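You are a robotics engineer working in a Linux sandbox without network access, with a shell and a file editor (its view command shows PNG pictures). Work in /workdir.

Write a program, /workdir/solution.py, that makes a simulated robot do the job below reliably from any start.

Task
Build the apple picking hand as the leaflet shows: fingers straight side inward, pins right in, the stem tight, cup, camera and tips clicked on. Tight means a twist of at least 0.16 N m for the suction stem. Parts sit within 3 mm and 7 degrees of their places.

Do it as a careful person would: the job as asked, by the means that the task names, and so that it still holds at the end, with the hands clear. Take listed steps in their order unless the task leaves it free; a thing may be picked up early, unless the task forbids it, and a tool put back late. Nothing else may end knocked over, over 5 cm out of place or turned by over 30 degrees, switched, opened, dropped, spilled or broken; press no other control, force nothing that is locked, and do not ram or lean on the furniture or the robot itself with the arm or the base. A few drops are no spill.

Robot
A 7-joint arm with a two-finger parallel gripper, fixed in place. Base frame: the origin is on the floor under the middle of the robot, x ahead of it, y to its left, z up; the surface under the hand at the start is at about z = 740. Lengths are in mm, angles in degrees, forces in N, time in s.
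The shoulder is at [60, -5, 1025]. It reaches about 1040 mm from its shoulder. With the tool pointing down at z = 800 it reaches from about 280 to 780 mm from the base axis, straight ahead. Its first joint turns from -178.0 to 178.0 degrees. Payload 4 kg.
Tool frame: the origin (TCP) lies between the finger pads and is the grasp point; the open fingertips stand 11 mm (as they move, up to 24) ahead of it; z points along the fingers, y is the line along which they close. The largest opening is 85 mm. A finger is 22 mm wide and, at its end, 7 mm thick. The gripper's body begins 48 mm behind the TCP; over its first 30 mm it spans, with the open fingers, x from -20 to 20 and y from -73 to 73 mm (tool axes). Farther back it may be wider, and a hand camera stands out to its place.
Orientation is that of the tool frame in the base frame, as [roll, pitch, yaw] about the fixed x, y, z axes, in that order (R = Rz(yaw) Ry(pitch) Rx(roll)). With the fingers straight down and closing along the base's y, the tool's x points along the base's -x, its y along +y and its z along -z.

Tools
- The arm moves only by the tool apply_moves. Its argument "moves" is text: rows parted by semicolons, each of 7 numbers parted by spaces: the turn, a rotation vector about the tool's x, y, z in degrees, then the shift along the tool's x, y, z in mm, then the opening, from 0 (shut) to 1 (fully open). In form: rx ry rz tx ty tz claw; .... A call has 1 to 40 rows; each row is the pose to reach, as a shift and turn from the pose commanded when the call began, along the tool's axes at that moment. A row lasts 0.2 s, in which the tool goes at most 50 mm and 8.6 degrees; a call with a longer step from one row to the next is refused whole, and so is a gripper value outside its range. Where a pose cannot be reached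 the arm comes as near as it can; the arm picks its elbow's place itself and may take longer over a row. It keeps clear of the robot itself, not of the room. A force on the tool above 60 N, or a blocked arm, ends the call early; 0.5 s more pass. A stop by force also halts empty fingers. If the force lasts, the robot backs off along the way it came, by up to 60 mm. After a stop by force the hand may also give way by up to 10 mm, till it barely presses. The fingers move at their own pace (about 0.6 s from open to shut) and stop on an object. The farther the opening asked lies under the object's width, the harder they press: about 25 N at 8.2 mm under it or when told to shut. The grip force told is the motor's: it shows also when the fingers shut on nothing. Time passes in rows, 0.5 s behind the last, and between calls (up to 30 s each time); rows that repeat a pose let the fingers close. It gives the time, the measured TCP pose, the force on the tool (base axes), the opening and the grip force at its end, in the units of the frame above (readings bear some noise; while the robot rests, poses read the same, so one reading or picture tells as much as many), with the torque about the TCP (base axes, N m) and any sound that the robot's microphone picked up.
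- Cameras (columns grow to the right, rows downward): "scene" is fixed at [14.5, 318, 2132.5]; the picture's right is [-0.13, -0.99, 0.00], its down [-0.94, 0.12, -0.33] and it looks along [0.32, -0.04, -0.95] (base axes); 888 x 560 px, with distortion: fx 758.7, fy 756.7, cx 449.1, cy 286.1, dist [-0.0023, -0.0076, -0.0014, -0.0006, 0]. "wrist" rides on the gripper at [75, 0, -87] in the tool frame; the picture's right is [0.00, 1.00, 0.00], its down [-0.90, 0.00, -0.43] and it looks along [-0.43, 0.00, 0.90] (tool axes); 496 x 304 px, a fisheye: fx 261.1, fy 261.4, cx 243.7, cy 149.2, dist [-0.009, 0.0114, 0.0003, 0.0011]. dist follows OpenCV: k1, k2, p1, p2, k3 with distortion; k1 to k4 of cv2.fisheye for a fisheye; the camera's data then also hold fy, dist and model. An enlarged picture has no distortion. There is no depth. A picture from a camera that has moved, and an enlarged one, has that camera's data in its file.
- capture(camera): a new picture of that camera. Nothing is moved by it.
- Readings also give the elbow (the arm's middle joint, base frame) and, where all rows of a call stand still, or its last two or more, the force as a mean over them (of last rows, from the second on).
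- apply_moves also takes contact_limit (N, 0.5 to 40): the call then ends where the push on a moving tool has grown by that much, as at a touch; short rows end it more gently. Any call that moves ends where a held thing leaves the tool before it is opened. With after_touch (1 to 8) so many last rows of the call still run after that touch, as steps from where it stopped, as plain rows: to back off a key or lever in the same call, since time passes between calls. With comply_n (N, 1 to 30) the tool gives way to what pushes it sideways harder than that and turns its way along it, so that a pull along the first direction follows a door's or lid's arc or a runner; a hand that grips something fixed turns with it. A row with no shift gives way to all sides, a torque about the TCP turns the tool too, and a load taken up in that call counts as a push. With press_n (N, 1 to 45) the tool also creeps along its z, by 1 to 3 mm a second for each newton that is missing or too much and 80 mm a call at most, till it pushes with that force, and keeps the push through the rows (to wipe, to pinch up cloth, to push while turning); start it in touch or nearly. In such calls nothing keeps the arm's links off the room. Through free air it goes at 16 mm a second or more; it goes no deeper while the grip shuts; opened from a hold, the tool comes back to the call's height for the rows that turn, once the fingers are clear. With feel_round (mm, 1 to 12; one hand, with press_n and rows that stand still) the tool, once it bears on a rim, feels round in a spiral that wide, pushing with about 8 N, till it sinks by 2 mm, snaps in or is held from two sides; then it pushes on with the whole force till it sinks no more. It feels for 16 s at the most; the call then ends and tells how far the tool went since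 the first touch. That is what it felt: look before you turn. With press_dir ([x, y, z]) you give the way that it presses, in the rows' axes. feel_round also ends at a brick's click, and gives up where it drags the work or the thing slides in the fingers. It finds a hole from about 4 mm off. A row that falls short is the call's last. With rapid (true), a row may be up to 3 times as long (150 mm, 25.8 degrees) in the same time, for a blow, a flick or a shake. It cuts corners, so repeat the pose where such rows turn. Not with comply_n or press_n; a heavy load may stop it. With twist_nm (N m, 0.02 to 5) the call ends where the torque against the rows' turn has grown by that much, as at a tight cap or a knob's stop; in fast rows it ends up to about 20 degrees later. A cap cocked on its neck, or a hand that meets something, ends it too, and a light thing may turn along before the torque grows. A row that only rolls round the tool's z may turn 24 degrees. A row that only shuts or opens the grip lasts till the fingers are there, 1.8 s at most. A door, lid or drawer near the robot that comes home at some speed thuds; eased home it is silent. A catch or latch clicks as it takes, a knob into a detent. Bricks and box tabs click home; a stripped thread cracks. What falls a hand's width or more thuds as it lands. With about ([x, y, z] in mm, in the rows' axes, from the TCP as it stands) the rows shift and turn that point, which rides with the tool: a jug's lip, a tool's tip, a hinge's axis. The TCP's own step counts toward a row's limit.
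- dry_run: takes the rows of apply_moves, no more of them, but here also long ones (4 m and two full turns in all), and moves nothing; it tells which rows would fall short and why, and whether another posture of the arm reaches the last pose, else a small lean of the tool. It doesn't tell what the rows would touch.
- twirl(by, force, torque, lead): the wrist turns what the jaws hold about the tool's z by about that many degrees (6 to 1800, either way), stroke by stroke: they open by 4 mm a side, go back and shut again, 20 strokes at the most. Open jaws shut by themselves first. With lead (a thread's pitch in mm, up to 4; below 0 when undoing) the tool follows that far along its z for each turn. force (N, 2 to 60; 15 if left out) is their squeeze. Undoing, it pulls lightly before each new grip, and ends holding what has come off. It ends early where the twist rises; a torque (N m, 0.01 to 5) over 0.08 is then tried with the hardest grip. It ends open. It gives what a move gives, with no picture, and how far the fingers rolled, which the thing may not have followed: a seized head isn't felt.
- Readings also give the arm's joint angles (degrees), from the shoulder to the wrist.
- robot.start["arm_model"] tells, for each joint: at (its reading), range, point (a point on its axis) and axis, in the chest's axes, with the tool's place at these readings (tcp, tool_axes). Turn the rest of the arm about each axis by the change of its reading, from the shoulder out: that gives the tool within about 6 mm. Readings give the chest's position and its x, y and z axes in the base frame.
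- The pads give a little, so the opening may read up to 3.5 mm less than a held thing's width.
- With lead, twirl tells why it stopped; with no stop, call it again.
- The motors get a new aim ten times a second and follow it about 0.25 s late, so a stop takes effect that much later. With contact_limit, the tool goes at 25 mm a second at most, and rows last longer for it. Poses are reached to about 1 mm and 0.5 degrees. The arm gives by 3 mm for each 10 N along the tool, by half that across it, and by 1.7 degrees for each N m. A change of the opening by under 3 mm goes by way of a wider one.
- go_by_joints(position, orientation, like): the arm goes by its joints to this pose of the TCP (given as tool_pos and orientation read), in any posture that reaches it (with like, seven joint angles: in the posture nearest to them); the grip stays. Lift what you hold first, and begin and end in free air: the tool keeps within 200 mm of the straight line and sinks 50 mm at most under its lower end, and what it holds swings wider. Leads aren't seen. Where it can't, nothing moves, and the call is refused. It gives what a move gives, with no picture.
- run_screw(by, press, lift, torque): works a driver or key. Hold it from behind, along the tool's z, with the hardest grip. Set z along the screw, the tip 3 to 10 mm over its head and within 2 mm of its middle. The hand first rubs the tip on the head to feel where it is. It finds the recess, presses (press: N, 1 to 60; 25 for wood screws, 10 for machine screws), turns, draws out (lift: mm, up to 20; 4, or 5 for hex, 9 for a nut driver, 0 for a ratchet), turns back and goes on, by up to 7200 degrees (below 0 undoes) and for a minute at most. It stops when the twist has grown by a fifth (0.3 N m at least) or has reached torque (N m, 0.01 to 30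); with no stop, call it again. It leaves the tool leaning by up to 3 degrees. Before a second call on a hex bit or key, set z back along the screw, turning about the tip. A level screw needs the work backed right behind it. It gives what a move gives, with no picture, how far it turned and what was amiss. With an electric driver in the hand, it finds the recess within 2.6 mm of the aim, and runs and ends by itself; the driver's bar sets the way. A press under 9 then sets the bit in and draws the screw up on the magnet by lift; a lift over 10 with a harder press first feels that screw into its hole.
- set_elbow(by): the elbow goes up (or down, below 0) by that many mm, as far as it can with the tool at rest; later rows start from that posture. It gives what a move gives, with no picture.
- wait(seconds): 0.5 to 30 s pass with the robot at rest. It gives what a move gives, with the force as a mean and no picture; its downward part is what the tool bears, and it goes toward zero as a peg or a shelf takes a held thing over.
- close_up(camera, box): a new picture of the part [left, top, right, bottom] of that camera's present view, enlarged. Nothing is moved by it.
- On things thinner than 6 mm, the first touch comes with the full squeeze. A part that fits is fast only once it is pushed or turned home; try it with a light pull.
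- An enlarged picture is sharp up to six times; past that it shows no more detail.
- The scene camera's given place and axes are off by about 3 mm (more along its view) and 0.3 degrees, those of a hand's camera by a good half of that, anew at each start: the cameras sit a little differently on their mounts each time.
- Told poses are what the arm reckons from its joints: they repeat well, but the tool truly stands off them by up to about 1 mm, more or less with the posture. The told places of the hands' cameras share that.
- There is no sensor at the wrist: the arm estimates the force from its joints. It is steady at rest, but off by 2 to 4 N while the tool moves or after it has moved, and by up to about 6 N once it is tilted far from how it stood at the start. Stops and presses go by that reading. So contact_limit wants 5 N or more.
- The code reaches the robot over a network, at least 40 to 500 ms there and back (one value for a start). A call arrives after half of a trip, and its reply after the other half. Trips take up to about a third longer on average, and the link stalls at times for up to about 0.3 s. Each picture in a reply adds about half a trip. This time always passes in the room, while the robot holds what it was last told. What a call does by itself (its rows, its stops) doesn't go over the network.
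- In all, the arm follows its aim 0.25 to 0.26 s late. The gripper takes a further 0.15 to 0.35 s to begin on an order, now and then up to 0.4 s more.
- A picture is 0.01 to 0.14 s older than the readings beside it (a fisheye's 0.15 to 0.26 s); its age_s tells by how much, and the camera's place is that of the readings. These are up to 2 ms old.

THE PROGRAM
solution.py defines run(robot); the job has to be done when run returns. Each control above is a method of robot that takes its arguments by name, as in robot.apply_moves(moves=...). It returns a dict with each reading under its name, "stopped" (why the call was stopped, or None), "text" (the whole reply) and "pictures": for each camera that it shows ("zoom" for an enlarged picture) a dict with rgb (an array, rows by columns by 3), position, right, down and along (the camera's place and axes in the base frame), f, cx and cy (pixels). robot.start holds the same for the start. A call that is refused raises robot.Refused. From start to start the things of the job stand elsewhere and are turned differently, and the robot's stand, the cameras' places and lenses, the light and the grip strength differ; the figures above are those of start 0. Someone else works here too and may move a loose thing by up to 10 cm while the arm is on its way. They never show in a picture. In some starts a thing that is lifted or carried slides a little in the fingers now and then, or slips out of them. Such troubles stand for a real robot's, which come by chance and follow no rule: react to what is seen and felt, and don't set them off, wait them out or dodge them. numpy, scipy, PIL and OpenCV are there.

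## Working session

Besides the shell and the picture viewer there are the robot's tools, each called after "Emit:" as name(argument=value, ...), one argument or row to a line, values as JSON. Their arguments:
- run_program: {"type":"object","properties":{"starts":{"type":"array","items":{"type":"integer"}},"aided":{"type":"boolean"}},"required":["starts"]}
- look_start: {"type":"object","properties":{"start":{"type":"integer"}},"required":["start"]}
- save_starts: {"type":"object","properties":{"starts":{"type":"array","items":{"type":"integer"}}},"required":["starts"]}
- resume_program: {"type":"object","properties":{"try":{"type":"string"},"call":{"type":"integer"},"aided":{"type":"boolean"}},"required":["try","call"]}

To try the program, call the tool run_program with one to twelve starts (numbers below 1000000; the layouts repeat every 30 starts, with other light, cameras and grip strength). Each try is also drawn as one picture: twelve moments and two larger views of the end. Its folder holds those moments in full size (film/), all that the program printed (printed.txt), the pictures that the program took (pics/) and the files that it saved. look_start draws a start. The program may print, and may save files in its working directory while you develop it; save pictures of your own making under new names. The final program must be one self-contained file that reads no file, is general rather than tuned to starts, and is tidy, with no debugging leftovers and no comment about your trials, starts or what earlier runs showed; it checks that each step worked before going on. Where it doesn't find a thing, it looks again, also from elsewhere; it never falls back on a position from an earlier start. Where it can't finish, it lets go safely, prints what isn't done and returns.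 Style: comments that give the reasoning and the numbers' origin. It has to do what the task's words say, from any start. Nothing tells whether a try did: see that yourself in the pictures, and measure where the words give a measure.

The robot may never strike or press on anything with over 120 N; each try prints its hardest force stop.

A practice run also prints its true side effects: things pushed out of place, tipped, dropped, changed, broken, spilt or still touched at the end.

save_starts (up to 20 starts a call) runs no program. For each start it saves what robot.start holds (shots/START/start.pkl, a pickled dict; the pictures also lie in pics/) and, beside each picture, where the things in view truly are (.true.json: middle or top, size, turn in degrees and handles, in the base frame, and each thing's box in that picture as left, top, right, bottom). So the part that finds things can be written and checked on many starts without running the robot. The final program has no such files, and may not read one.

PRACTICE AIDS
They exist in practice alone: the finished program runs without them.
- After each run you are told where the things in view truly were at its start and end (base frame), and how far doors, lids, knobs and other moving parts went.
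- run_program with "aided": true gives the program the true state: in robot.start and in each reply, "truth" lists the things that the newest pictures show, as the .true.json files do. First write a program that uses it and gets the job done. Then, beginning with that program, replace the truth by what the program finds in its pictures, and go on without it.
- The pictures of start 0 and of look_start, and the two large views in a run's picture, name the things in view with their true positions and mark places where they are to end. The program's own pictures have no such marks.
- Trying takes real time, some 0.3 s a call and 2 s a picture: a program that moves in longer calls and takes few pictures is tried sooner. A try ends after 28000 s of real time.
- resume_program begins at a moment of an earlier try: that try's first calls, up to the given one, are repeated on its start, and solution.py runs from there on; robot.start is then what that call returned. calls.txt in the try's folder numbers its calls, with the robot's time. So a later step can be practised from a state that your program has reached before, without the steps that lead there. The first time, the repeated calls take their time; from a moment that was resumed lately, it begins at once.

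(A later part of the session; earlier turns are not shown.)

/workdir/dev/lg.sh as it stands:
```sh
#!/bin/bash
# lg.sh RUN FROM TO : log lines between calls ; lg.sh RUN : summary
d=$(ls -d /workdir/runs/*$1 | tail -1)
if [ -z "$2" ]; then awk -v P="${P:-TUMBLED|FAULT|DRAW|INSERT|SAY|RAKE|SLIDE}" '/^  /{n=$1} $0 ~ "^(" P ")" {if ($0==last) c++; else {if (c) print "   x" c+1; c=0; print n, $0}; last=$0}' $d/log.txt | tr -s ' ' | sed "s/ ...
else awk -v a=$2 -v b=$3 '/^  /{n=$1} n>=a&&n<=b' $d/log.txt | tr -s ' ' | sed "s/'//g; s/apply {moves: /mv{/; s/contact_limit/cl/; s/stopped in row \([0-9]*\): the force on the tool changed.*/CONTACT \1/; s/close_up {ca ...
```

Emit:
run_program(
  starts=[23,40,41,42,43,44,45,46,47,48],
)

```text
start 23: the program ran to its end; ended at 1733 s after 673 calls; force stops 0; side effects: none; picture: runs/035_start23/film.png
truly, at the start (base frame, mm): picker finger middle [805.0, -206.0, 805.0], turned -127.0 degrees; locking pin middle [608.0, -449.0, 774.0], turned -156.0 degrees; picker finger middle [775.0, -246.0, 805.0], turned -127.0 degrees; locking pin middle [562.0, -469.0, 774.0], turned -156.0 degrees; picker finger middle [745.0, -286.0, 805.0], turned -127.0 degrees; locking pin middle [517.0, -489.0, 774.0], turned -156.0 degrees; air filter middle [621.0, -192.0, 753.0], turned -140.0 degrees; finger tip middle [512.0, -196.0, 752.0], turned -120.0 degrees; finger tip middle [664.0, -262.0, 752.0], turned -129.0 degrees; finger tip middle [583.0, -109.0, 752.0], turned -73.0 degrees; suction stem middle [476.0, -347.0, 758.0], turned 97.0 degrees; suction cup middle [459.0, -589.0, 759.0], turned 134.0 degrees; camera module middle [284.0, -532.0, 757.0], turned -22.0 degrees
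truly, at the end (base frame, mm): picker finger middle [623.0, -333.0, 845.0], turned 15.0 degrees; locking pin middle [624.0, -333.0, 802.0], turned -73.0 degrees; picker finger middle [559.0, -397.0, 845.0], turned -105.0 degrees; locking pin middle [559.0, -398.0, 802.0], turned -18.0 degrees; picker finger middle [536.0, -310.0, 845.0], turned 135.0 degrees; finger tip middle [561.0, -391.0, 899.0], turned -120.0 degrees; finger tip middle [617.0, -335.0, 899.0], turned -121.0 degrees; finger tip middle [540.0, -314.0, 899.0], turned -73.0 degrees; suction stem middle [573.0, -347.0, 835.0], turned 106.0 degrees; suction cup middle [573.0, -347.0, 861.0], turned 133.0 degrees; camera module middle [605.0, -378.0, 811.0], turned 45.0 degrees; pin holder middle [560.0, -469.0, 762.0], turned -156.0 degrees; leaflet middle [805.0, -478.0, 873.0], turned -131.0 degrees; finger holder middle [779.0, -241.0, 754.0], turned -127.0 degrees

start 40: the program ran to its end; ended at 774 s after 351 calls; force stops 0; side effects: none; picture: runs/035_start40/film.png
truly, at the start (base frame, mm): picker finger middle [706.0, 193.0, 805.0], turned -95.0 degrees; locking pin middle [712.0, -196.0, 774.0], turned -83.0 degrees; picker finger middle [702.0, 144.0, 805.0], turned -95.0 degrees; locking pin middle [718.0, -246.0, 774.0], turned -83.0 degrees; picker finger middle [698.0, 94.0, 805.0], turned -95.0 degrees; locking pin middle [725.0, -295.0, 774.0], turned -83.0 degrees; air filter middle [655.0, 27.0, 753.0], turned -26.0 degrees; finger tip middle [617.0, 39.0, 752.0], turned 50.0 degrees; finger tip middle [552.0, -17.0, 752.0], turned 110.0 degrees; finger tip middle [596.0, 114.0, 752.0], turned -80.0 degrees; suction stem middle [512.0, -129.0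, 758.0], turned 44.0 degrees; suction cup middle [584.0, -339.0, 759.0], turned -62.0 degrees; camera module middle [491.0, -340.0, 757.0], turned 70.0 degrees
truly, at the end (base frame, mm): picker finger middle [626.0, -135.0, 845.0], turned -60.0 degrees; locking pin middle [547.0, -90.0, 802.0], turned 89.0 degrees; picker finger middle [627.0, -44.0, 845.0], turned 60.0 degrees; locking pin middle [626.0, -44.0, 802.0], turned 151.0 degrees; picker finger middle [547.0, -90.0, 845.0], turned -180.0 degrees; locking pin middle [627.0, -136.0, 802.0], turned 30.0 degrees; finger tip middle [623.0, -130.0, 899.0], turned 42.0 degrees; finger tip middle [554.0, -90.0, 899.0], turned 109.0 degrees; finger tip middle [623.0, -50.0, 899.0], turned -80.0 degrees; suction stem middle [600.0, -90.0, 835.0], turned 51.0 degrees; suction cup middle [600.0, -90.0, 861.0], turned -62.0 degrees; camera module middle [645.0, -90.0, 811.0], turned 90.0 degrees; pin holder middle [712.0, -246.0, 762.0], turned -82.0 degrees; leaflet middle [911.0, -116.0, 873.0], turned -92.0 degrees; finger holder middle [703.0, 150.0, 754.0], turned -95.0 degrees; camera holder middle [600.0, -420.0, 752.0], turned -90.0 degrees

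start 41: the program ran to its end; ended at 1370 s after 597 calls; force stops 0; side effects: none; picture: runs/035_start41/film.png
truly, at the start (base frame, mm): picker finger middle [626.0, 495.0, 805.0], turned -76.0 degrees; locking pin middle [644.0, 60.0, 774.0], turned -92.0 degrees; picker finger middle [638.0, 447.0, 805.0], turned -76.0 degrees; locking pin middle [642.0, 10.0, 774.0], turned -92.0 degrees; picker finger middle [651.0, 398.0, 805.0], turned -76.0 degrees; locking pin middle [640.0, -40.0, 774.0], turned -92.0 degrees; air filter middle [650.0, 123.0, 753.0], turned 68.0 degrees; finger tip middle [556.0, 133.0, 752.0], turned -77.0 degrees; finger tip middle [633.0, 325.0, 752.0], turned -3.0 degrees; finger tip middle [407.0, 341.0, 752.0], turned -124.0 degrees; suction stem middle [464.0, 109.0, 758.0], turned 176.0 degrees; suction cup middle [529.0, -49.0, 759.0], turned -86.0 degrees; camera module middle [486.0, 54.0, 757.0], turned 1.0 degrees; pin holder middle [637.0, 11.0, 762.0], turned -92.0 degrees; camera holder middle [600.0, -120.0, 752.0], turned -90.0 degrees; leaflet middle [814.0, 182.0, 873.0], turned -85.0 degrees
truly, at the end (base frame, mm): picker finger middle [548.0, 210.0, 845.0], turned -180.0 degrees; locking pin middle [627.0, 256.0, 802.0], turned 148.0 degrees; picker finger middle [626.0, 255.0, 845.0], turned 60.0 degrees; locking pin middle [547.0, 210.0, 802.0], turned -89.0 degrees; picker finger middle [626.0, 165.0, 845.0], turned -60.0 degrees; locking pin middle [626.0, 164.0, 802.0], turned -152.0 degrees; finger tip middle [623.0, 170.0, 899.0], turned -82.0 degrees; finger tip middle [623.0, 250.0, 899.0], turned -6.0 degrees; finger tip middle [554.0, 210.0, 899.0], turned -124.0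 degrees; suction stem middle [600.0, 210.0, 835.0], turned 177.0 degrees; suction cup middle [600.0, 210.0, 861.0], turned -87.0 degrees; camera module middle [645.0, 210.0, 811.0], turned -90.0 degrees; leaflet middle [823.0, 180.0, 873.0], turned -84.0 degrees; finger holder middle [637.0, 453.0, 754.0], turned -76.0 degrees; pin holder middle [636.0, 11.0, 762.0], turned -92.0 degrees

start 42: the program ran to its end; ended at 832 s after 396 calls; force stops 0; side effects: none; picture: runs/035_start42/film.png
truly, at the start (base frame, mm): picker finger middle [715.0, 375.0, 805.0], turned -88.0 degrees; locking pin middle [655.0, -16.0, 774.0], turned -91.0 degrees; picker finger middle [717.0, 325.0, 805.0], turned -88.0 degrees; locking pin middle [654.0, -66.0, 774.0], turned -91.0 degrees; picker finger middle [719.0, 275.0, 805.0], turned -88.0 degrees; locking pin middle [653.0, -116.0, 774.0], turned -91.0 degrees; air filter middle [576.0, 200.0, 753.0], turned 108.0 degrees; finger tip middle [504.0, 135.0, 752.0], turned 164.0 degrees; finger tip middle [617.0, 305.0, 752.0], turned -175.0 degrees; finger tip middle [508.0, 300.0, 752.0], turned -105.0 degrees; suction stem middle [538.0, -8.0, 758.0], turned -28.0 degrees; suction cup middle [399.0, -104.0, 759.0], turned 54.0 degrees; camera module middle [644.0, -212.0, 748.0], turned -62.0 degrees
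truly, at the end (base frame, mm): picker finger middle [597.0, 110.0, 845.0], turned 180.0 degrees; locking pin middle [597.0, 110.0, 802.0], turned -90.0 degrees; picker finger middle [676.0, 64.0, 845.0], turned -60.0 degrees; picker finger middle [676.0, 155.0, 845.0], turned 60.0 degrees; locking pin middle [677.0, 156.0, 802.0], turned -34.0 degrees; finger tip middle [673.0, 150.0, 899.0], turned 164.0 degrees; finger tip middle [604.0, 110.0, 899.0], turned -176.0 degrees; finger tip middle [673.0, 70.0, 899.0], turned -105.0 degrees; suction stem middle [650.0, 110.0, 835.0], turned -23.0 degrees; suction cup middle [650.0, 110.0, 861.0], turned 53.0 degrees; camera module middle [695.0, 110.0, 811.0], turned -90.0 degrees; pin holder middle [649.0, -65.0, 762.0], turned -92.0 degrees; leaflet middle [888.0, 179.0, 873.0], turned -91.0 degrees; finger holder middle [717.0, 331.0, 754.0], turned -88.0 degrees; camera holder middle [719.0, -195.0, 752.0], turned -101.0 degrees

start 43: the program ran to its end; ended at 1293 s after 585 calls; force stops 0; side effects: none; picture: runs/035_start43/film.png
truly, at the start (base frame, mm): picker finger middle [661.0, 373.0, 805.0], turned -60.0 degrees; locking pin middle [698.0, 66.0, 774.0], turned -87.0 degrees; picker finger middle [685.0, 330.0, 805.0], turned -60.0 degrees; locking pin middle [701.0, 16.0, 774.0], turned -87.0 degrees; picker finger middle [710.0, 286.0, 805.0], turned -60.0 degrees; locking pin middle [704.0, -34.0, 774.0], turned -87.0 degrees; air filter middle [638.0, 87.0, 753.0], turned 72.0 degrees; finger tip middle [565.0, 216.0, 752.0], turned 99.0 degrees; finger tip middle [458.0, 179.0, 752.0], turned 77.0 degrees; finger tip middle [457.0, 248.0, 752.0], turned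 -13.0 degrees; suction stem middle [448.0, 48.0, 758.0], turned 56.0 degrees; suction cup middle [547.0, 27.0, 759.0], turned -96.0 degrees; camera module middle [613.0, -217.0, 757.0], turned 149.0 degrees; camera holder middle [650.0, -170.0, 752.0], turned -90.0 degrees; pin holder middle [696.0, 16.0, 762.0], turned -87.0 degrees
truly, at the end (base frame, mm): picker finger middle [676.0, 115.0, 845.0], turned -60.0 degrees; picker finger middle [598.0, 160.0, 845.0], turned -180.0 degrees; locking pin middle [597.0, 160.0, 802.0], turned 173.0 degrees; picker finger middle [676.0, 206.0, 845.0], turned 60.0 degrees; locking pin middle [676.0, 206.0, 802.0], turned -23.0 degrees; finger tip middle [673.0, 200.0, 899.0], turned 77.0 degrees; finger tip middle [673.0, 121.0, 899.0], turned 44.0 degrees; finger tip middle [604.0, 160.0, 899.0], turned -13.0 degrees; suction stem middle [650.0, 160.0, 835.0], turned -7.0 degrees; suction cup middle [650.0, 160.0, 861.0], turned -12.0 degrees; camera module middle [695.0, 161.0, 811.0], turned 90.0 degrees; finger holder middle [682.0, 335.0, 754.0], turned -60.0 degrees; leaflet middle [898.0, 253.0, 873.0], turned -86.0 degrees; pin holder middle [696.0, 15.0, 762.0], turned -87.0 degrees

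start 44: the program ran to its end; ended at 1359 s after 587 calls; force stops 0; side effects: none; picture: runs/035_start44/film.png
truly, at the start (base frame, mm): picker finger middle [697.0, 412.0, 805.0], turned -99.0 degrees; locking pin middle [595.0, 4.0, 774.0], turned -68.0 degrees; picker finger middle [689.0, 363.0, 805.0], turned -99.0 degrees; locking pin middle [613.0, -42.0, 774.0], turned -68.0 degrees; picker finger middle [681.0, 314.0, 805.0], turned -99.0 degrees; locking pin middle [632.0, -88.0, 774.0], turned -68.0 degrees; air filter middle [692.0, 36.0, 753.0], turned 173.0 degrees; finger tip middle [425.0, 219.0, 752.0], turned -6.0 degrees; finger tip middle [441.0, 271.0, 752.0], turned 7.0 degrees; finger tip middle [415.0, 322.0, 752.0], turned 63.0 degrees; suction stem middle [481.0, -24.0, 758.0], turned 29.0 degrees; suction cup middle [483.0, -116.0, 759.0], turned 130.0 degrees; camera module middle [705.0, -33.0, 757.0], turned 106.0 degrees
truly, at the end (base frame, mm): picker finger middle [626.0, 156.0, 845.0], turned 60.0 degrees; locking pin middle [547.0, 110.0, 802.0], turned -90.0 degrees; picker finger middle [548.0, 110.0, 845.0], turned 180.0 degrees; locking pin middle [627.0, 156.0, 802.0], turned -30.0 degrees; picker finger middle [626.0, 65.0, 845.0], turned -60.0 degrees; finger tip middle [554.0, 110.0, 899.0], turned -6.0 degrees; finger tip middle [623.0, 150.0, 899.0], turned 7.0 degrees; finger tip middle [623.0, 71.0, 899.0], turned 64.0 degrees; suction cup middle [600.0, 110.0, 861.0], turned 130.0 degrees; camera module middle [645.0, 132.0, 808.0], turned -96.0 degrees; pin holder middle [629.0, -37.0, 762.0], turned -71.0 degrees; leaflet middle [914.0, 130.0, 873.0], turned -90.0 degrees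; camera holder middle [600.0, -220.0, 752.0], turned -90.0 degrees; finger holder middle [690.0, 369.0, 754.0], turned -99.0 degrees
[289] FAILED no camera was found

start 45: the program ran to its end; ended at 1063 s after 498 calls; force stops 0; side effects: none; picture: runs/035_start45/film.png
truly, at the start (base frame, mm): picker finger middle [578.0, 467.0, 805.0], turned -92.0 degrees; locking pin middle [580.0, 118.0, 774.0], turned -89.0 degrees; picker finger middle [576.0, 417.0, 805.0], turned -92.0 degrees; locking pin middle [581.0, 68.0, 774.0], turned -89.0 degrees; picker finger middle [574.0, 367.0, 805.0], turned -92.0 degrees; locking pin middle [582.0, 18.0, 774.0], turned -89.0 degrees; air filter middle [375.0, 62.0, 753.0], turned -172.0 degrees; finger tip middle [501.0, 382.0, 752.0], turned 10.0 degrees; finger tip middle [359.0, 368.0, 752.0], turned -75.0 degrees; finger tip middle [508.0, 525.0, 752.0], turned 44.0 degrees; suction stem middle [452.0, 231.0, 758.0], turned 7.0 degrees; suction cup middle [476.0, 45.0, 759.0], turned 178.0 degrees; camera module middle [628.0, -175.0, 757.0], turned 180.0 degrees; pin holder middle [576.0, 68.0, 762.0], turned -89.0 degrees; camera holder middle [550.0, -120.0, 752.0], turned -90.0 degrees
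truly, at the end (base frame, mm): picker finger middle [576.0, 165.0, 845.0], turned -60.0 degrees; locking pin middle [577.0, 164.0, 802.0], turned 30.0 degrees; picker finger middle [498.0, 210.0, 845.0], turned -180.0 degrees; picker finger middle [576.0, 255.0, 845.0], turned 60.0 degrees; locking pin middle [497.0, 210.0, 802.0], turned -90.0 degrees; finger tip middle [504.0, 210.0, 899.0], turned 59.0 degrees; finger tip middle [573.0, 250.0, 899.0], turned -75.0 degrees; finger tip middle [573.0, 170.0, 899.0], turned 45.0 degrees; suction stem middle [550.0, 210.0, 835.0], turned -14.0 degrees; suction cup middle [550.0, 210.0, 861.0], turned -20.0 degrees; camera module middle [595.0, 211.0, 811.0], turned -89.0 degrees; pin holder middle [576.0, 68.0, 762.0], turned -89.0 degrees; leaflet middle [805.0, 290.0, 873.0], turned -83.0 degrees; camera holder middle [550.0, -120.0, 752.0], turned -90.0 degrees; finger holder middle [575.0, 423.0, 754.0], turned -91.0 degrees

start 46: the program ran to its end; ended at 1928 s after 820 calls; force stops 0; side effects: none; picture: runs/035_start46/film.png
truly, at the start (base frame, mm): picker finger middle [647.0, 319.0, 805.0], turned -103.0 degrees; locking pin middle [662.0, -152.0, 774.0], turned -88.0 degrees; picker finger middle [636.0, 270.0, 805.0], turned -103.0 degrees; locking pin middle [663.0, -202.0, 774.0], turned -88.0 degrees; picker finger middle [625.0, 221.0, 805.0], turned -103.0 degrees; locking pin middle [665.0, -252.0, 774.0], turned -88.0 degrees; air filter middle [424.0, -338.0, 753.0], turned 176.0 degrees; finger tip middle [606.0, 89.0, 752.0], turned -5.0 degrees; finger tip middle [435.0, 169.0, 752.0], turned -168.0 degrees; finger tip middle [562.0, 139.0, 752.0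], turned 3.0 degrees; suction stem middle [591.0, -106.0, 758.0], turned -172.0 degrees; suction cup middle [575.0, -233.0, 759.0], turned 16.0 degrees; camera module middle [698.0, -28.0, 757.0], turned -140.0 degrees; camera holder middle [600.0, -320.0, 752.0], turned -90.0 degrees; pin holder middle [658.0, -202.0, 762.0], turned -88.0 degrees
truly, at the end (base frame, mm): picker finger middle [626.0, 56.0, 845.0], turned 60.0 degrees; locking pin middle [626.0, -36.0, 802.0], turned 30.0 degrees; picker finger middle [548.0, 10.0, 845.0], turned -180.0 degrees; locking pin middle [627.0, 56.0, 802.0], turned 145.0 degrees; picker finger middle [626.0, -35.0, 845.0], turned -60.0 degrees; finger tip middle [623.0, 50.0, 899.0], turned 146.0 degrees; finger tip middle [554.0, 10.0, 899.0], turned -170.0 degrees; finger tip middle [623.0, -29.0, 899.0], turned 1.0 degrees; suction stem middle [600.0, 10.0, 835.0], turned -163.0 degrees; suction cup middle [600.0, 10.0, 861.0], turned 16.0 degrees; camera module middle [645.0, 11.0, 813.0], turned 90.0 degrees; leaflet middle [862.0, 53.0, 873.0], turned -95.0 degrees; finger holder middle [638.0, 277.0, 754.0], turned -103.0 degrees; pin holder middle [658.0, -201.0, 762.0], turned -88.0 degrees
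[517] FAILED the camera could not be fitted

start 47: the program ran to its end; ended at 961 s after 408 calls; force stops 0; side effects: none; picture: runs/035_start47/film.png
truly, at the start (base frame, mm): picker finger middle [653.0, 350.0, 805.0], turned -96.0 degrees; locking pin middle [627.0, 48.0, 774.0], turned -86.0 degrees; picker finger middle [648.0, 300.0, 805.0], turned -96.0 degrees; locking pin middle [631.0, -2.0, 774.0], turned -86.0 degrees; picker finger middle [643.0, 251.0, 805.0], turned -96.0 degrees; locking pin middle [635.0, -52.0, 774.0], turned -86.0 degrees; air filter middle [528.0, 74.0, 753.0], turned 81.0 degrees; finger tip middle [479.0, 259.0, 752.0], turned -111.0 degrees; finger tip middle [558.0, 375.0, 752.0], turned -176.0 degrees; finger tip middle [481.0, 337.0, 752.0], turned 179.0 degrees; suction stem middle [553.0, -28.0, 758.0], turned 48.0 degrees; suction cup middle [482.0, -72.0, 759.0], turned 3.0 degrees; camera module middle [735.0, -139.0, 757.0], turned -94.0 degrees; pin holder middle [626.0, -2.0, 762.0], turned -86.0 degrees
truly, at the end (base frame, mm): picker finger middle [626.0, 206.0, 845.0], turned 60.0 degrees; locking pin middle [547.0, 160.0, 802.0], turned -90.0 degrees; picker finger middle [547.0, 160.0, 845.0], turned -180.0 degrees; locking pin middle [626.0, 206.0, 802.0], turned 136.0 degrees; picker finger middle [626.0, 115.0, 845.0], turned -60.0 degrees; finger tip middle [623.0, 120.0, 899.0], turned -110.0 degrees; finger tip middle [554.0, 160.0, 899.0], turned -177.0 degrees; finger tip middle [623.0, 200.0, 899.0], turned 12.0 degrees; suction stem middle [600.0, 160.0, 835.0], turned 55.0 degrees; suction cup middle [600.0, 160.0, 861.0], turned 3.0 degrees; camera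 module middle [645.0, 161.0, 811.0], turned -90.0 degrees; pin holder middle [626.0, -2.0, 762.0], turned -86.0 degrees; finger holder middle [649.0, 307.0, 754.0], turned -96.0 degrees; leaflet middle [819.0, 235.0, 873.0], turned -91.0 degrees; camera holder middle [600.0, -170.0, 752.0], turned -90.0 degrees

start 48: the program ran to its end; ended at 1129 s after 548 calls; force stops 0; side effects: none; picture: runs/035_start48/film.png
truly, at the start (base frame, mm): picker finger middle [610.0, 316.0, 805.0], turned -105.0 degrees; locking pin middle [628.0, -55.0, 774.0], turned -123.0 degrees; picker finger middle [597.0, 268.0, 805.0], turned -105.0 degrees; locking pin middle [601.0, -97.0, 774.0], turned -123.0 degrees; picker finger middle [585.0, 219.0, 805.0], turned -105.0 degrees; locking pin middle [573.0, -139.0, 774.0], turned -123.0 degrees; air filter middle [666.0, 85.0, 753.0], turned 40.0 degrees; finger tip middle [412.0, 126.0, 752.0], turned -129.0 degrees; finger tip middle [428.0, 257.0, 752.0], turned -86.0 degrees; finger tip middle [485.0, 318.0, 752.0], turned -117.0 degrees; suction stem middle [366.0, 62.0, 758.0], turned 5.0 degrees; suction cup middle [443.0, -243.0, 759.0], turned -22.0 degrees; camera module middle [496.0, -273.0, 757.0], turned -109.0 degrees; finger holder middle [599.0, 274.0, 754.0], turned -105.0 degrees
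truly, at the end (base frame, mm): picker finger middle [497.0, 110.0, 845.0], turned -180.0 degrees; picker finger middle [576.0, 156.0, 845.0], turned 60.0 degrees; locking pin middle [576.0, 64.0, 802.0], turned 28.0 degrees; picker finger middle [576.0, 65.0, 845.0], turned -60.0 degrees; locking pin middle [496.0, 110.0, 802.0], turned -90.0 degrees; finger tip middle [573.0, 150.0, 899.0], turned -130.0 degrees; finger tip middle [573.0, 70.0, 899.0], turned -86.0 degrees; finger tip middle [504.0, 110.0, 899.0], turned -118.0 degrees; suction stem middle [550.0, 110.0, 835.0], turned 16.0 degrees; suction cup middle [550.0, 110.0, 861.0], turned -21.0 degrees; camera module middle [595.0, 111.0, 812.0], turned -90.0 degrees; finger holder middle [600.0, 274.0, 754.0], turned -104.0 degrees; pin holder middle [597.0, -94.0, 762.0], turned -123.0 degrees; leaflet middle [811.0, 194.0, 873.0], turned -85.0 degrees; camera holder middle [550.0, -221.0, 752.0], turned -89.0 degrees
```

```bash
cd /workdir/dev; P="SAY|HELD|INSPECT|TUMBLED|INSERT|PLAN|FAULT|RAKE" ./lg.sh 035_start44 | awk '$1>=70 && $1<=290' | cut -c1-125; echo; P="SAY|INSPECT|TUMBLED|INSERT|PLAN|FAULT|RAKE" ./lg.sh 035_start46 | awk '$1>=70 && $1<=520' | cut -c1-110
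```

```text
72 PLAN air filter [548.76 265.49 744.87 -96.44 46.64 96.44] tilt 58 roll -84 cost 3.1 5.2 open 28 hold [ 6.72 0. 42.99 -0. -
77 PLAN air filter [549.65 264.45 744.86 -96.43 46.65 96.43] tilt 58 roll -84 cost 3.1 4.9 open 28 hold [ 6.72 0. 42.99 -0. -
84 HELD air filter moved [-0.36 -0.18 -0.14 0.36 -1.32 -0.07] foot [-0.96 -0.35 0.02] match 0.79
89 INSERT air filter True []
92 INSPECT air filter [-0.37 0.04] match 0.95
95 PLAN suction stem [481.49 -25.17 738.89 -0. -0. 0.04] tilt 0 roll -71 cost 0.0 0.1 open 47 hold [ -0. 0. 29.97 0. 180. 0. 
98 PLAN suction stem [481.3 -24.55 738.92 0.01 0. -0.24] tilt 0 roll -71 cost 0.0 0.0 open 47 hold [ -0. 0. 29.97 0. 180. 0. 
104 HELD suction stem moved [-0.07 0.04 -0.05 0.07 -0.96 -0.01] foot [-0.28 0.03 -0.05] match 0.92
109 INSERT suction stem True []
112 INSPECT suction stem [7.19 0.67] match 0.94
123 INSPECT suction stem [1.24 0.81] match 0.96
126 PLAN suction cup [ 483.35 -116.97 738.94 0. 0. 0.02] tilt 0 roll -14 cost 0.0 0.1 open 55 hold [ -0. 0. 48.11 0. 180. 0. 
129 PLAN suction cup [ 483.25 -116.96 738.96 0. 0.01 -0.1 ] tilt 0 roll -14 cost 0.0 0.0 open 55 hold [ -0. 0. 48.11 0. 180. 
135 HELD suction cup moved [-0.46 0.04 -0.18 0.07 -0.02 -0.01] foot [-0.47 0. -0.18] match 0.84
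140 INSERT suction cup True [snap]
143 INSPECT suction cup [0.56 0.29] match 0.86
145 PLAN camera [705.7 -33.93 738.88 -0. 0. 105.88] tilt 0 roll 18 cost 0.0 0.4 open 44 hold [ -0. 0. 40.21 -127.28 127.28 -0
148 PLAN camera [705.54 -33.29 738.88 0. 0. 105.86] tilt 0 roll 18 cost 0.0 0.0 open 44 hold [ -0. 0. 40.21 -127.28 127.28 -0
153 FAULT camera [646. 110. 861.]
156 SAY the camera slipped out of the fingers.
172 TUMBLED camera [601. 110. 781.] 0.60 [646.5 136.8 801.3] axis [ 0.12 0.87 -0.47] low 46.4 False
180 TUMBLED camera [647. 137. 801.] None
195 TUMBLED camera [601. 110. 781.] None
203 TUMBLED camera [692. 367. 753.] None
211 TUMBLED camera [608. -43. 761.] None
219 TUMBLED camera [ 599. -218. 751.] None
234 TUMBLED camera [696. 135. 759.] None
243 TUMBLED camera [660. 182. 753.] None
258 TUMBLED camera [601. 110. 781.] None
266 TUMBLED camera [669. 164. 747.] None
281 TUMBLED camera [601. 110. 781.] None
289 TUMBLED camera [665. 160. 753.] None
289 SAY FAILED no camera was found

85 PLAN air filter [ 572.22 -173.46 744.6 -39.28 83.64 39.28] tilt 30 roll 65 cost 2.1 1.4 open 20 hold [-16.3
88 PLAN air filter [ 571.47 -175.38 744.6 -39.37 83.61 39.37] tilt 29 roll 66 cost 2.1 1.0 open 20 hold [-16.3
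110 TUMBLED air filter [ 157. -712. 752.] None
120 PLAN air filter [ 427.01 -371.41 738.61 -0. 0. -0.07] tilt 0 roll 120 cost 0.0 0.1 open 28 hold [ -0. 0. 4
123 PLAN air filter [ 427.07 -371.56 738.61 0. -0. -0.07] tilt 0 roll 120 cost 0.0 0.0 open 28 hold [ -0. 0. 4
134 INSERT air filter True []
137 INSPECT air filter [-0.3 0.18] match 0.89
140 PLAN suction stem [ 590.36 -107.78 738.8 0. -0. -2.33] tilt 0 roll 99 cost 0.0 0.2 open 47 hold [ -0. 0. 2
143 PLAN suction stem [ 591.52 -107.38 738.66 -0.01 0. -2.4 ] tilt 0 roll 99 cost 0.0 0.0 open 47 hold [ -0. 0
154 INSERT suction stem True []
157 INSPECT suction stem [7.24 0.88] match 0.97
168 INSPECT suction stem [1.29 1. ] match 0.98
171 PLAN suction cup [ 575.15 -233.09 738.68 0. 0. 0.24] tilt 0 roll -20 cost 0.0 0.1 open 55 hold [ -0. 0. 48
174 PLAN suction cup [ 574.98 -233.27 738.75 0.01 0.01 0. ] tilt 0 roll -20 cost 0.0 0.0 open 55 hold [ -0. 0.
185 INSERT suction cup True [snap]
188 INSPECT suction cup [0.55 0.22] match 0.91
190 PLAN camera [697.62 -27.46 738.63 0. 0. 39.42] tilt 0 roll -48 cost 0.0 0.1 open 44 hold [ -0. 0. 40.21 -1
193 PLAN camera [697.77 -27.21 738.65 0. 0. 39.44] tilt 0 roll -48 cost 0.0 0.0 open 44 hold [ -0. 0. 40.21 -1
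198 FAULT camera [647. 8. 914.]
201 SAY the camera slipped out of the fingers.
211 TUMBLED camera [ 223. -233. 756.] None
224 PLAN camera [713.13 46.23 746.62 -62.26 79.23 -79.23] tilt 0 roll 162 cost 2.1 3.0 open 44 hold [ 26. 0. 2
229 PLAN camera [713.36 45.95 746.61 -61.92 79.67 -79.68] tilt 0 roll 162 cost 2.1 2.5 open 44 hold [ 26. 0. 2
252 PLAN camera [ 428.2 -373.7 746.62 -87.04 26.98 -26.98] tilt 40 roll -82 cost 0.6 2.7 open 44 hold [ 12.16 
255 PLAN camera [ 426.76 -374.19 746.66 -86.98 27.23 -27.23] tilt 39 roll -82 cost 0.6 2.4 open 44 hold [ 12.1
276 TUMBLED camera [ 224. -223. 756.] None
290 PLAN camera [ 426.67 -372.46 738.62 -0. 0. 134.74] tilt 0 roll -89 cost 0.0 0.2 open 44 hold [ -0. 0. 40.2
293 PLAN camera [ 426.53 -372.16 738.65 -0. -0. 134.27] tilt 0 roll -90 cost 0.0 0.0 open 44 hold [ -0. 0. 40.
300 SAY the arm stopped in row 18: the held thing left the tool.
301 SAY the camera slipped out of the fingers.
311 TUMBLED camera [ 224. -234. 756.] None
323 PLAN camera [ 571.34 -134.3 752.31 93.97 49.2 -93.97] tilt 49 roll -106 cost 0.3 3.1 open 32 hold [-13. 0.
326 PLAN camera [ 572.22 -131.21 752.39 92.78 50.39 -92.78] tilt 49 roll -104 cost 0.3 2.8 open 32 hold [-13. 
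338 INSERT camera True []
342 INSPECT camera [3.53 0.07] match 0.85
343 INSPECT camera [3.25 0.05] match 0.90
344 INSPECT camera [3.31 0.03] match 0.88
344 SAY the camera stands 3.3 mm proud and leans by 0 degrees.
359 TUMBLED camera [600. 11. 781.] 0.83 [644.9 10.8 812.6] axis [-0. 0. 1.] low 56.5 True
360 INSPECT camera [1.51 0.85] match 0.94
361 INSPECT camera [1.46 0.85] match 0.93
362 INSPECT camera [1.51 0.89] match 0.93
362 SAY the camera stands 1.5 mm proud and leans by 1 degrees.
370 TUMBLED camera [673. -6. 756.] 0.93 [644.9 10.9 812.6] axis [-0.  0.01 1. ] low 56.4 True
371 INSPECT camera [3.16 0.2 ] match 0.87
372 INSPECT camera [3.09 0.21] match 0.85
373 INSPECT camera [3.22 0.24] match 0.86
373 SAY the camera stands 3.2 mm proud and leans by 0 degrees.
388 TUMBLED camera [600. 11. 781.] 0.84 [644.8 10.8 812. ] axis [-0. 0. 1.] low 55.9 True
389 INSPECT camera [1.59 0.89] match 0.92
390 INSPECT camera [1.55 0.91] match 0.93
391 INSPECT camera [1.6 0.91] match 0.92
391 SAY the camera stands 1.6 mm proud and leans by 1 degrees.
399 TUMBLED camera [672. -5. 756.] 0.94 [645.  10.9 812.7] axis [-0. 0. 1.] low 56.6 True
400 INSPECT camera [3.25 0.22] match 0.86
401 INSPECT camera [3.3 0.23] match 0.87
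402 INSPECT camera [3.34 0.23] match 0.87
402 SAY the camera stands 3.3 mm proud and leans by 0 degrees.
417 TUMBLED camera [600. 11. 781.] 0.85 [644.8 10.9 812.1] axis [-0. 0. 1.] low 56.0 True
418 INSPECT camera [1.62 0.91] match 0.95
419 INSPECT camera [1.7 0.91] match 0.95
420 INSPECT camera [1.72 0.88] match 0.95
420 SAY the camera stands 1.7 mm proud and leans by 1 degrees.
428 TUMBLED camera [672. -15. 752.] 0.94 [645.2 10.6 813. ] axis [-0.01 0.  1. ] low 56.9 True
429 INSPECT camera [3.08 0.26] match 0.87
430 INSPECT camera [3.07 0.27] match 0.88
431 INSPECT camera [3.11 0.28] match 0.89
431 SAY the camera stands 3.1 mm proud and leans by 0 degrees.
448 TUMBLED camera [600. 11. 781.] 0.84 [644.9 10.7 811.9] axis [-0. 0. 1.] low 55.8 True
449 INSPECT camera [1.67 0.9 ] match 0.96
450 INSPECT camera [1.63 0.87] match 0.95
451 INSPECT camera [1.62 0.9 ] match 0.94
451 SAY the camera stands 1.6 mm proud and leans by 1 degrees.
459 TUMBLED camera [671. -9. 756.] 0.92 [644.9 10.9 812.5] axis [-0.  0.01 1. ] low 56.4 True
460 INSPECT camera [3. 0.29] match 0.87
461 INSPECT camera [3.04 0.31] match 0.86
462 INSPECT camera [3.01 0.29] match 0.86
462 SAY the camera stands 3.0 mm proud and leans by 0 degrees.
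477 TUMBLED camera [600. 11. 781.] 0.84 [644.8 10.8 812.1] axis [-0. 0. 1.] low 55.9 True
478 INSPECT camera [1.35 0.89] match 0.89
479 INSPECT camera [1.36 0.89] match 0.89
480 INSPECT camera [1.43 0.91] match 0.90
480 SAY the camera stands 1.4 mm proud and leans by 1 degrees.
488 TUMBLED camera [671. -9. 756.] 0.93 [644.8 10.9 812.5] axis [-0. 0. 1.] low 56.4 True
489 INSPECT camera [3.05 0.23] match 0.86
490 INSPECT camera [3.04 0.21] match 0.87
491 INSPECT camera [3.02 0.23] match 0.86
491 SAY the camera stands 3.0 mm proud and leans by 0 degrees.
506 TUMBLED camera [600. 11. 781.] 0.84 [645.  10.8 812. ] axis [0. 0. 1.] low 55.8 True
507 INSPECT camera [1.66 0.91] match 0.88
508 INSPECT camera [1.68 0.96] match 0.89
509 INSPECT camera [1.72 0.94] match 0.88
509 SAY the camera stands 1.7 mm proud and leans by 1 degrees.
517 TUMBLED camera [672. -5. 756.] 0.91 [644.9 10.8 812.6] axis [-0.  0.01 1. ] low 56.4 True
517 SAY FAILED the camera could not be fitted
519 INSPECT camera [1.95 0.51] match 0.94
520 INSPECT camera [1.99 0.51] match 0.94
```

```bash
cd /workdir/dev; W=170 ./lg.sh 035_start46 327 345; sed -n 1,215p src/60_plan.py; A=../runs/035_start44; B=../runs/035_start46; python3 mont.py 3 520 $A/v172_tum0.jpg $A/v172_tum1.jpg $A/v172_tum2.jpg $A/v180_tum0.jpg $A/v180_tum1.jpg $A/v180_tum2.jpg $B/v342_insp.jpg $B/v360_insp.jpg $(ls $B/v33*_held.jpg | tail -1)
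```

```text
 327 mv{2} t 844.9 [531.4 -193.9 798.7] F [-1.1 -0.6 0.1] w 31.9/0 
 328 mv{11 cl: 9.0} t 847.9 [552.3 -161.9 766.8] F [1.9 -1.6 -0.6] w 31.9/0 
 329 mv{2} t 849.5 [552.2 -162.0 766.9] F [1.9 -1.2 -0.5] w 16.0/26 
 330 mv{7} t 851.7 [552.3 -161.8 797.3] F [1.6 -1.3 -2.3] w 16.0/26 
PUT camera tilt 40 roll -92 at [646.4 26.45 829.26] open 24 palm
 331 mv{20} t 856.5 [643.1 13.0 936.4] F [0.2 -1.0 0.2] w 16.0/26 
 332 mv{7} t 858.8 [646.0 25.9 857.0] F [-0.9 -1.8 0.3] w 16.0/25 
 333 pic wrist 144
HELD camera moved [ 0.05 0.11 0.03 -0.02 0.06 0.1 ] foot [0.07 0.1 0.04] match 0.70
PALM True [599.92 9.73 790.64 -0. 0. -0.01] seen 0.38 match 0.81
PUT camera tilt 39 roll -92 at [645.03 24.18 829.23] open 24 palm
 334 mv{10} t 862.1 [645.4 23.9 847.5] F [-0.6 -2.7 0.6] w 16.0/26 
 335 mv{3 cl: 9.0} t 863.5 [644.8 24.6 841.4] F [0.1 -3.0 1.9] w 16.0/26 
 336 mv{6 cl: 7.0} t 865.4 [644.9 23.8 835.5] F [-0.4 -2.2 2.5] w 16.0/26 CONTACT 6
 337 mv{8 press_n: 14.0} t 867.8 [644.9 23.8 829.3] F [-5.7 -2.7 12.9] w 16.0/26 
 338 mv{2} t 869.0 [644.9 23.8 829.3] F [-3.2 -4.3 9.2] w 16.0/26 
INSERT camera True []
 339 mv{2} t 871.1 [644.9 23.8 829.3] F [-2.3 -2.7 2.1] w 23.9/0 
 340 mv{6} t 873.2 [644.2 57.5 863.1] F [-1.3 -1.8 -0.8] w 23.9/0 
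 341 mv{11} t 876.2 [645.5 9.0 944.7] F [-0.9 0.1 -0.8] w 23.9/0 
 342 pic wrist 144
PALM True [599.77 10.98 790.66 -0. 0. -0.1 ] seen 0.65 match 0.84
INSPECT camera [3.53 0.07] match 0.85
 343 pic wrist 144
PALM True [599.86 11.16 790.66 -0. 0. -0.09] seen 0.66 match 0.82
INSPECT camera [3.25 0.05] match 0.90
 344 pic wrist 144
PALM True [599.84 11.17 790.67 -0. 0. -0.09] seen 0.66 match 0.82
INSPECT camera [3.31 0.03] match 0.88
SAY Trying again since the camera stands 3.3 mm proud and leans by 0 degrees.
 345 mv{2} t 879.3 [645.3 8.9 957.5] F [0.6 0.1 -1.9] w 23.9/0 


# --------------------------------------------------------------------------------------
# Planning: a grasp has to suit both where the part is and where it goes.
# --------------------------------------------------------------------------------------
STAND_OFF = 50.0        # the hand waits this far back from a grasp: clear of the part, which is mid-picture
MARGINS = (6, 2, 0.8)   # from loose neighbours: roomy if it can be had, at the least the error of a look
SNUG = 1.2              # from the table and from what the part sits in, which are measured closely
RAKE_DEPTH = 2.0        # under the point of touch: by the arm's give that makes about 6 N
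LEANS = (0, 6, 12, 18, 24, 31, 40, 50, 60, 70, 80, 90)

# A place for a part: its pose there, the ways out (lists of shifts), what it sits in, its seat.
Berth = collections.namedtuple('Berth', 'pose exits host seat')
# The part's pose in the tool frame, its width between the pads, and how poor a hold that is.
Grasp = collections.namedtuple('Grasp', 'hold width cost')
# The tool's pose at a berth, the part's way out, and how wide the jaws may open there.
Visit = collections.namedtuple('Visit', 'berth tool exit opening cost')
# Which part to take, by what grasp and visit, and the berth to bring it to.
Plan = collections.namedtuple('Plan', 'part grasp visit goal')


@functools.lru_cache(maxsize=None)
def grasps_of(kind):
    """All ways to hold a part: the hand leans about the line along which the pads close."""
    grasps = []
    for (number, (grip, width, floor)), lean, side, across, rise in itertools.product(
            enumerate([*kind.grips, *kind.hauls]), LEANS, (1, -1), (11, 7.5, 4.5), (0, 3, 7)):
        haul = number >= len(kind.grips)
        held = place(inverse(grip), kind.shape.corners)[:, 2].max() - floor - rise
        if held < 5 or (lean, side, across) == (0, -1, 11) or (haul and (rise or lean not in (0, 31, 60, 90))):
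            continue
        cost = (4 if haul else 0.3 * number) + (11 - across) ** 2 / 20 + rise / 3
        sin, cos = np.sin(np.radians(lean)) + 1e-9, np.cos(np.radians(lean)) + 1e-9
        # The pads' leading corner reaches past the part's axis by across, and the axis leaves the
        # pads, by their end or by their side, at the grip's floor. The corner is rounded by 5 mm.
        across = max(across, 4.5 + 5 * (sin + cos - 1))
        abreast = np.array([side * (11 - across * cos), 0, fingertip(width) - across * sin])
        inside = min(across * sin / cos, (22 - across * cos) / sin)
        hold = frame(Y, np.array([side * sin, 0, -cos]), abreast) @ shift(-Z * (inside + floor + rise))
        grasps.append(Grasp(hold @ inverse(grip), width, cost))
    # The jaws must not meet a wider stretch of the part first.
    return [grasp for grasp in grasps
            if not Body(kind.shape, grasp.hold).touches(Body(jaws_shape(grasp.width + 3), np.eye(4)), 0)]


def socket_berth(kind, pose, host, seat=None):
    """A part leaves a seat or a slot along its axis; a pin must also clear the finger's bulge."""
    depth = (host.kind if seat is None else kind).depth + (14 if kind is PIN else 8)
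    return Berth(pose, [[pose[:3, 2] * depth]], host, seat)


class Planner:
    def __init__(self, world, arm):
        self.world, self.arm = world, arm

    def clear(self, bodies, obstacles, margin, host=None):
        def room(thing):
            return min(margin, SNUG) if host is not None and host in (thing, thing.host) else margin

        return (all(body.heights.min() > self.world.table + min(margin, SNUG) for body in bodies)
                and not any(body.touches(thing, room(thing)) for body in bodies for thing in obstacles))

    def table_berth(self, pose):
        """From the table a part goes straight up, or first out from under the palm's rim."""
        away = unit((pose[:3, 3] - self.world.palm.pose[:3, 3]) * (1, 1, 0))
        return Berth(pose, [[30 * Z]] + [[3 * Z + out * away, 30 * Z + out * away] for out in (15, 35)], None, None)

    def berth_of(self, part):
        if part.host is None:
            return self.table_berth(part.pose)
        return socket_berth(part.kind, part.pose, part.host, part.seat)

    def seat_pose(self, kind, seat):
        """A tip's seat is its finger's stud, which the play in the socket lets stand up to 3 mm off."""
        if kind is TIP:
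            number = next(n for n, other in enumerate(TIP.seats) if other is seat)
            return self.world.seated(FINGER.seats[number]).pose @ inverse(FINGER.seats[number]) @ seat
        return self.world.palm.pose @ seat

    def free_spots(self, obstacles):
        """The three roomiest spots within easy reach. Lying between things, they are on the table."""
        middles = np.array([thing.middle for thing in obstacles if thing.score >= SURE or thing.kind not in PARTS])
        spots = np.vstack([(a + b) / 2 for a, b in itertools.combinations([*middles, *self.world.vacated], 2)]
                          + self.world.vacated) * (1, 1, 0) + Z * self.world.table
        taken = np.vstack([place(thing.pose, thing.shape.probes[::3]) for thing in obstacles])
        room = np.linalg.norm(spots[:, None, :2] - taken[:, :2], axis=2).min(axis=1)
        merit = np.minimum(room, 110) - 0.2 * np.abs(np.linalg.norm((spots - SHOULDER)[:, :2], axis=1) - 520)
        chosen = []
        for spot in spots[np.argsort(-merit)]:
            if all(np.linalg.norm(spot - other) > 80 for other in chosen):
                chosen.append(spot)
        return chosen[:3]

    def seat_berth(self, kind, seat):
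        return socket_berth(kind, self.seat_pose(kind, seat), self.world.palm, seat)

    def free_seats(self, kind):
        return [self.seat_berth(kind, seat) for seat in self.world.free_seats(kind)]

    def free_slots(self, kind):
        """Fingers can't stand on the table, but they can in their rack."""
        rack = self.world.one(FINGER_RACK)
        poses = [rack.pose @ slot for slot in rack.kind.slots] if rack and kind is FINGER else []
        return [socket_berth(kind, pose, rack) for pose in poses
                if all(apart(pose, other.pose)[0] > 20 for other in self.world.loose(kind))]

    def stopovers(self, kind, obstacles):
        """Lists of berths from which a new grasp can do better, the handiest first."""
        yield self.free_slots(kind)
        for rest, spot in itertools.product(kind.rests, self.free_spots(obstacles)):
            # Laid crosswise to the arm, a part can be taken from either end with the camera either way.
            standing = rest[2, 2] > 0.98
            poses = [shift(spot + Z * (0 if standing else 3))
                     @ turn(Z * (heading(spot - SHOULDER) + yaw - heading(rest[:3, 2]))) @ rest
                     for yaw in ((0, 45, 90, 135) if standing and not kind.round else (100, 260))]
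            yield [self.table_berth(pose) for pose in poses
                   if not any(Body(kind.shape, pose).touches(thing, 10) for thing in obstacles)]

    def options(self, kind, grasp, berths):
        """(cost, berth, tool pose) for all the poses within the arm's range, the cheapest first."""
        if not berths:
            return []
        tools = np.array([berth.pose for berth in berths])[:, None] @ kind.twins @ inverse(grasp.hold)
        lifted = np.array([shift(berth.exits[0][-1]) for berth in berths])[:, None] @ tools
        costs = np.max([strain(poses) for poses in (tools, tools @ shift(-STAND_OFF * Z), lifted)], axis=0)
        # The root makes a plan stick once the hand has turned to it.
        costs += 0.3 * np.linalg.norm(tools[..., :3, :3] - self.arm.pose[:3, :3], axis=(-1, -2)) ** 0.5
        return sorted(((costs[at], berths[at[0]], tools[at]) for at in zip(*np.nonzero(np.isfinite(costs)))),
                      key=lambda option: option[0])

    def visit(self, kind, grasp, options, obstacles, margin, budget=np.inf):
        """The first of the options at which the hand, open or holding the part, comes and goes freely."""
        def and_above(pose):
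            return [pose] + [within_reach(shift(Z * up) @ pose) for up in (35, 70, 110, 150)]

        def hand_clear(poses, opening):
            return all(self.clear(hand_bodies(pose, opening), obstacles, margin, berth.host) for pose in poses)

        def exit_clear(exit):
            poses = [shift(exit[0] / 2) @ tool, shift(exit[0]) @ tool, *and_above(shift(exit[-1]) @ tool)]
            in_the_way = [thing for thing in obstacles if berth.host is None or berth.host not in (thing, thing.host)]
            return hand_clear(poses, grasp.width) and not any(
                Body(kind.shape, pose @ grasp.hold).touches(thing, margin - 3)
                for pose in poses for thing in in_the_way)

        for cost, berth, tool in options:
            if cost >= budget:
                break
            if not hand_clear([tool], grasp.width):
                continue
            way_in = [tool, tool @ shift(-Z * STAND_OFF / 2), *and_above(tool @ shift(-Z * STAND_OFF))]
            spare = next((spare for spare in (16, 8) if hand_clear(way_in, grasp.width + spare)), None)
            exit = spare and next((exit for exit in berth.exits if exit_clear(exit)), None)
            if exit:
                return Visit(berth, tool, exit, grasp.width + spare, cost)
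        return None

    def carry(self, part, berths, obstacles):
        """The cheapest plan that takes a part to one of these berths, or None."""
        kind, grasps = part.kind, grasps_of(part.kind)
        starts = [self.options(kind, grasp, [self.berth_of(part)]) for grasp in grasps]
        ends = [here and self.options(kind, grasp, berths) for grasp, here in zip(grasps, starts)]
        # A tight fit costs as much as leaning by 35 degrees at both ends.
        bounds = sorted((grasps[n].cost + starts[n][0][0] + ends[n][0][0] + 3 * tight, n, tight)
                        for n in range(len(grasps)) if ends[n] for tight in range(len(MARGINS)))
        best, least = None, np.inf
        for bound, n, tight in bounds:
            if bound >= least:
                break
            grasp, margin, spent = grasps[n], MARGINS[tight], grasps[n].cost + 3 * tight
            first = self.visit(kind, grasp, starts[n], obstacles, margin, least - spent - ends[n][0][0])
            second = first and self.visit(kind, grasp, ends[n], obstacles, margin, least - spent - first.cost)
            if second:
                best, least = Plan(part, grasp, first, second.berth), spent + first.cost + second.cost
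        return best

    def plan(self, part):
        """What to carry where, so that this part gets to a seat or at least a step nearer; else None."""
        kind, world = part.kind, self.world
        obstacles = world.besides(part)
        plan = self.carry(part, self.free_seats(kind), obstacles)
        if plan is None and kind is FINGER:
            # A hand that has to lean to reach the rack can't serve the far socket. A finger that is
            # in already can be taken upright, though, and so move over to make room.
            for other in filter(None, map(world.seated, kind.seats)):
                if plan is None and self.carry(part, [self.seat_berth(kind, other.seat)],
                                               [thing for thing in obstacles if thing is not other]):
                    plan = self.carry(other, self.free_seats(kind), world.besides(other))
        return plan or self.detour(part, obstacles)

    def revise(self, plan):
        """The same plan for a part that has been seen anew, as long as the hand all but fits; else None."""
        part = plan.part
        options = [option for option in self.options(part.kind, plan.grasp, [self.berth_of(part)])
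                   if apart(option[2], plan.visit.tool)[1] < 7]
        visit = self.visit(part.kind, plan.grasp, options, self.world.besides(part), -1)
        return visit and plan._replace(visit=visit._replace(opening=plan.visit.opening))

    def detour(self, part, obstacles):
        """A plan that lays a part anew, if it can be had so that the next grasp gets it further."""
        kind, fallback = part.kind, None
        for berths in self.stopovers(kind, obstacles):
            berths = [berth for berth in berths if sum(apart(berth.pose, part.pose)) > 40]
            while plan := self.carry(part, berths, obstacles):
                laid = Thing(kind, plan.goal.pose, 0.0)
                laid.pose = shift(Z * (self.world.table - laid.heights.min())) @ laid.pose
                if plan.goal.host or self.carry(laid, self.free_seats(kind) + self.free_slots(kind), obstacles):
                    return plan
                fallback, berths = fallback or plan, [berth for berth in berths if berth is not plan.goal]
        return fallback

    def slide(self, rack, goal):
        """A plan that slides the pin rack straight to a new pose by one of its posts, or None."""
        obstacles = [thing for thing in self.world.things if rack not in (thing, thing.host)]
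        for post in POSTS:
```

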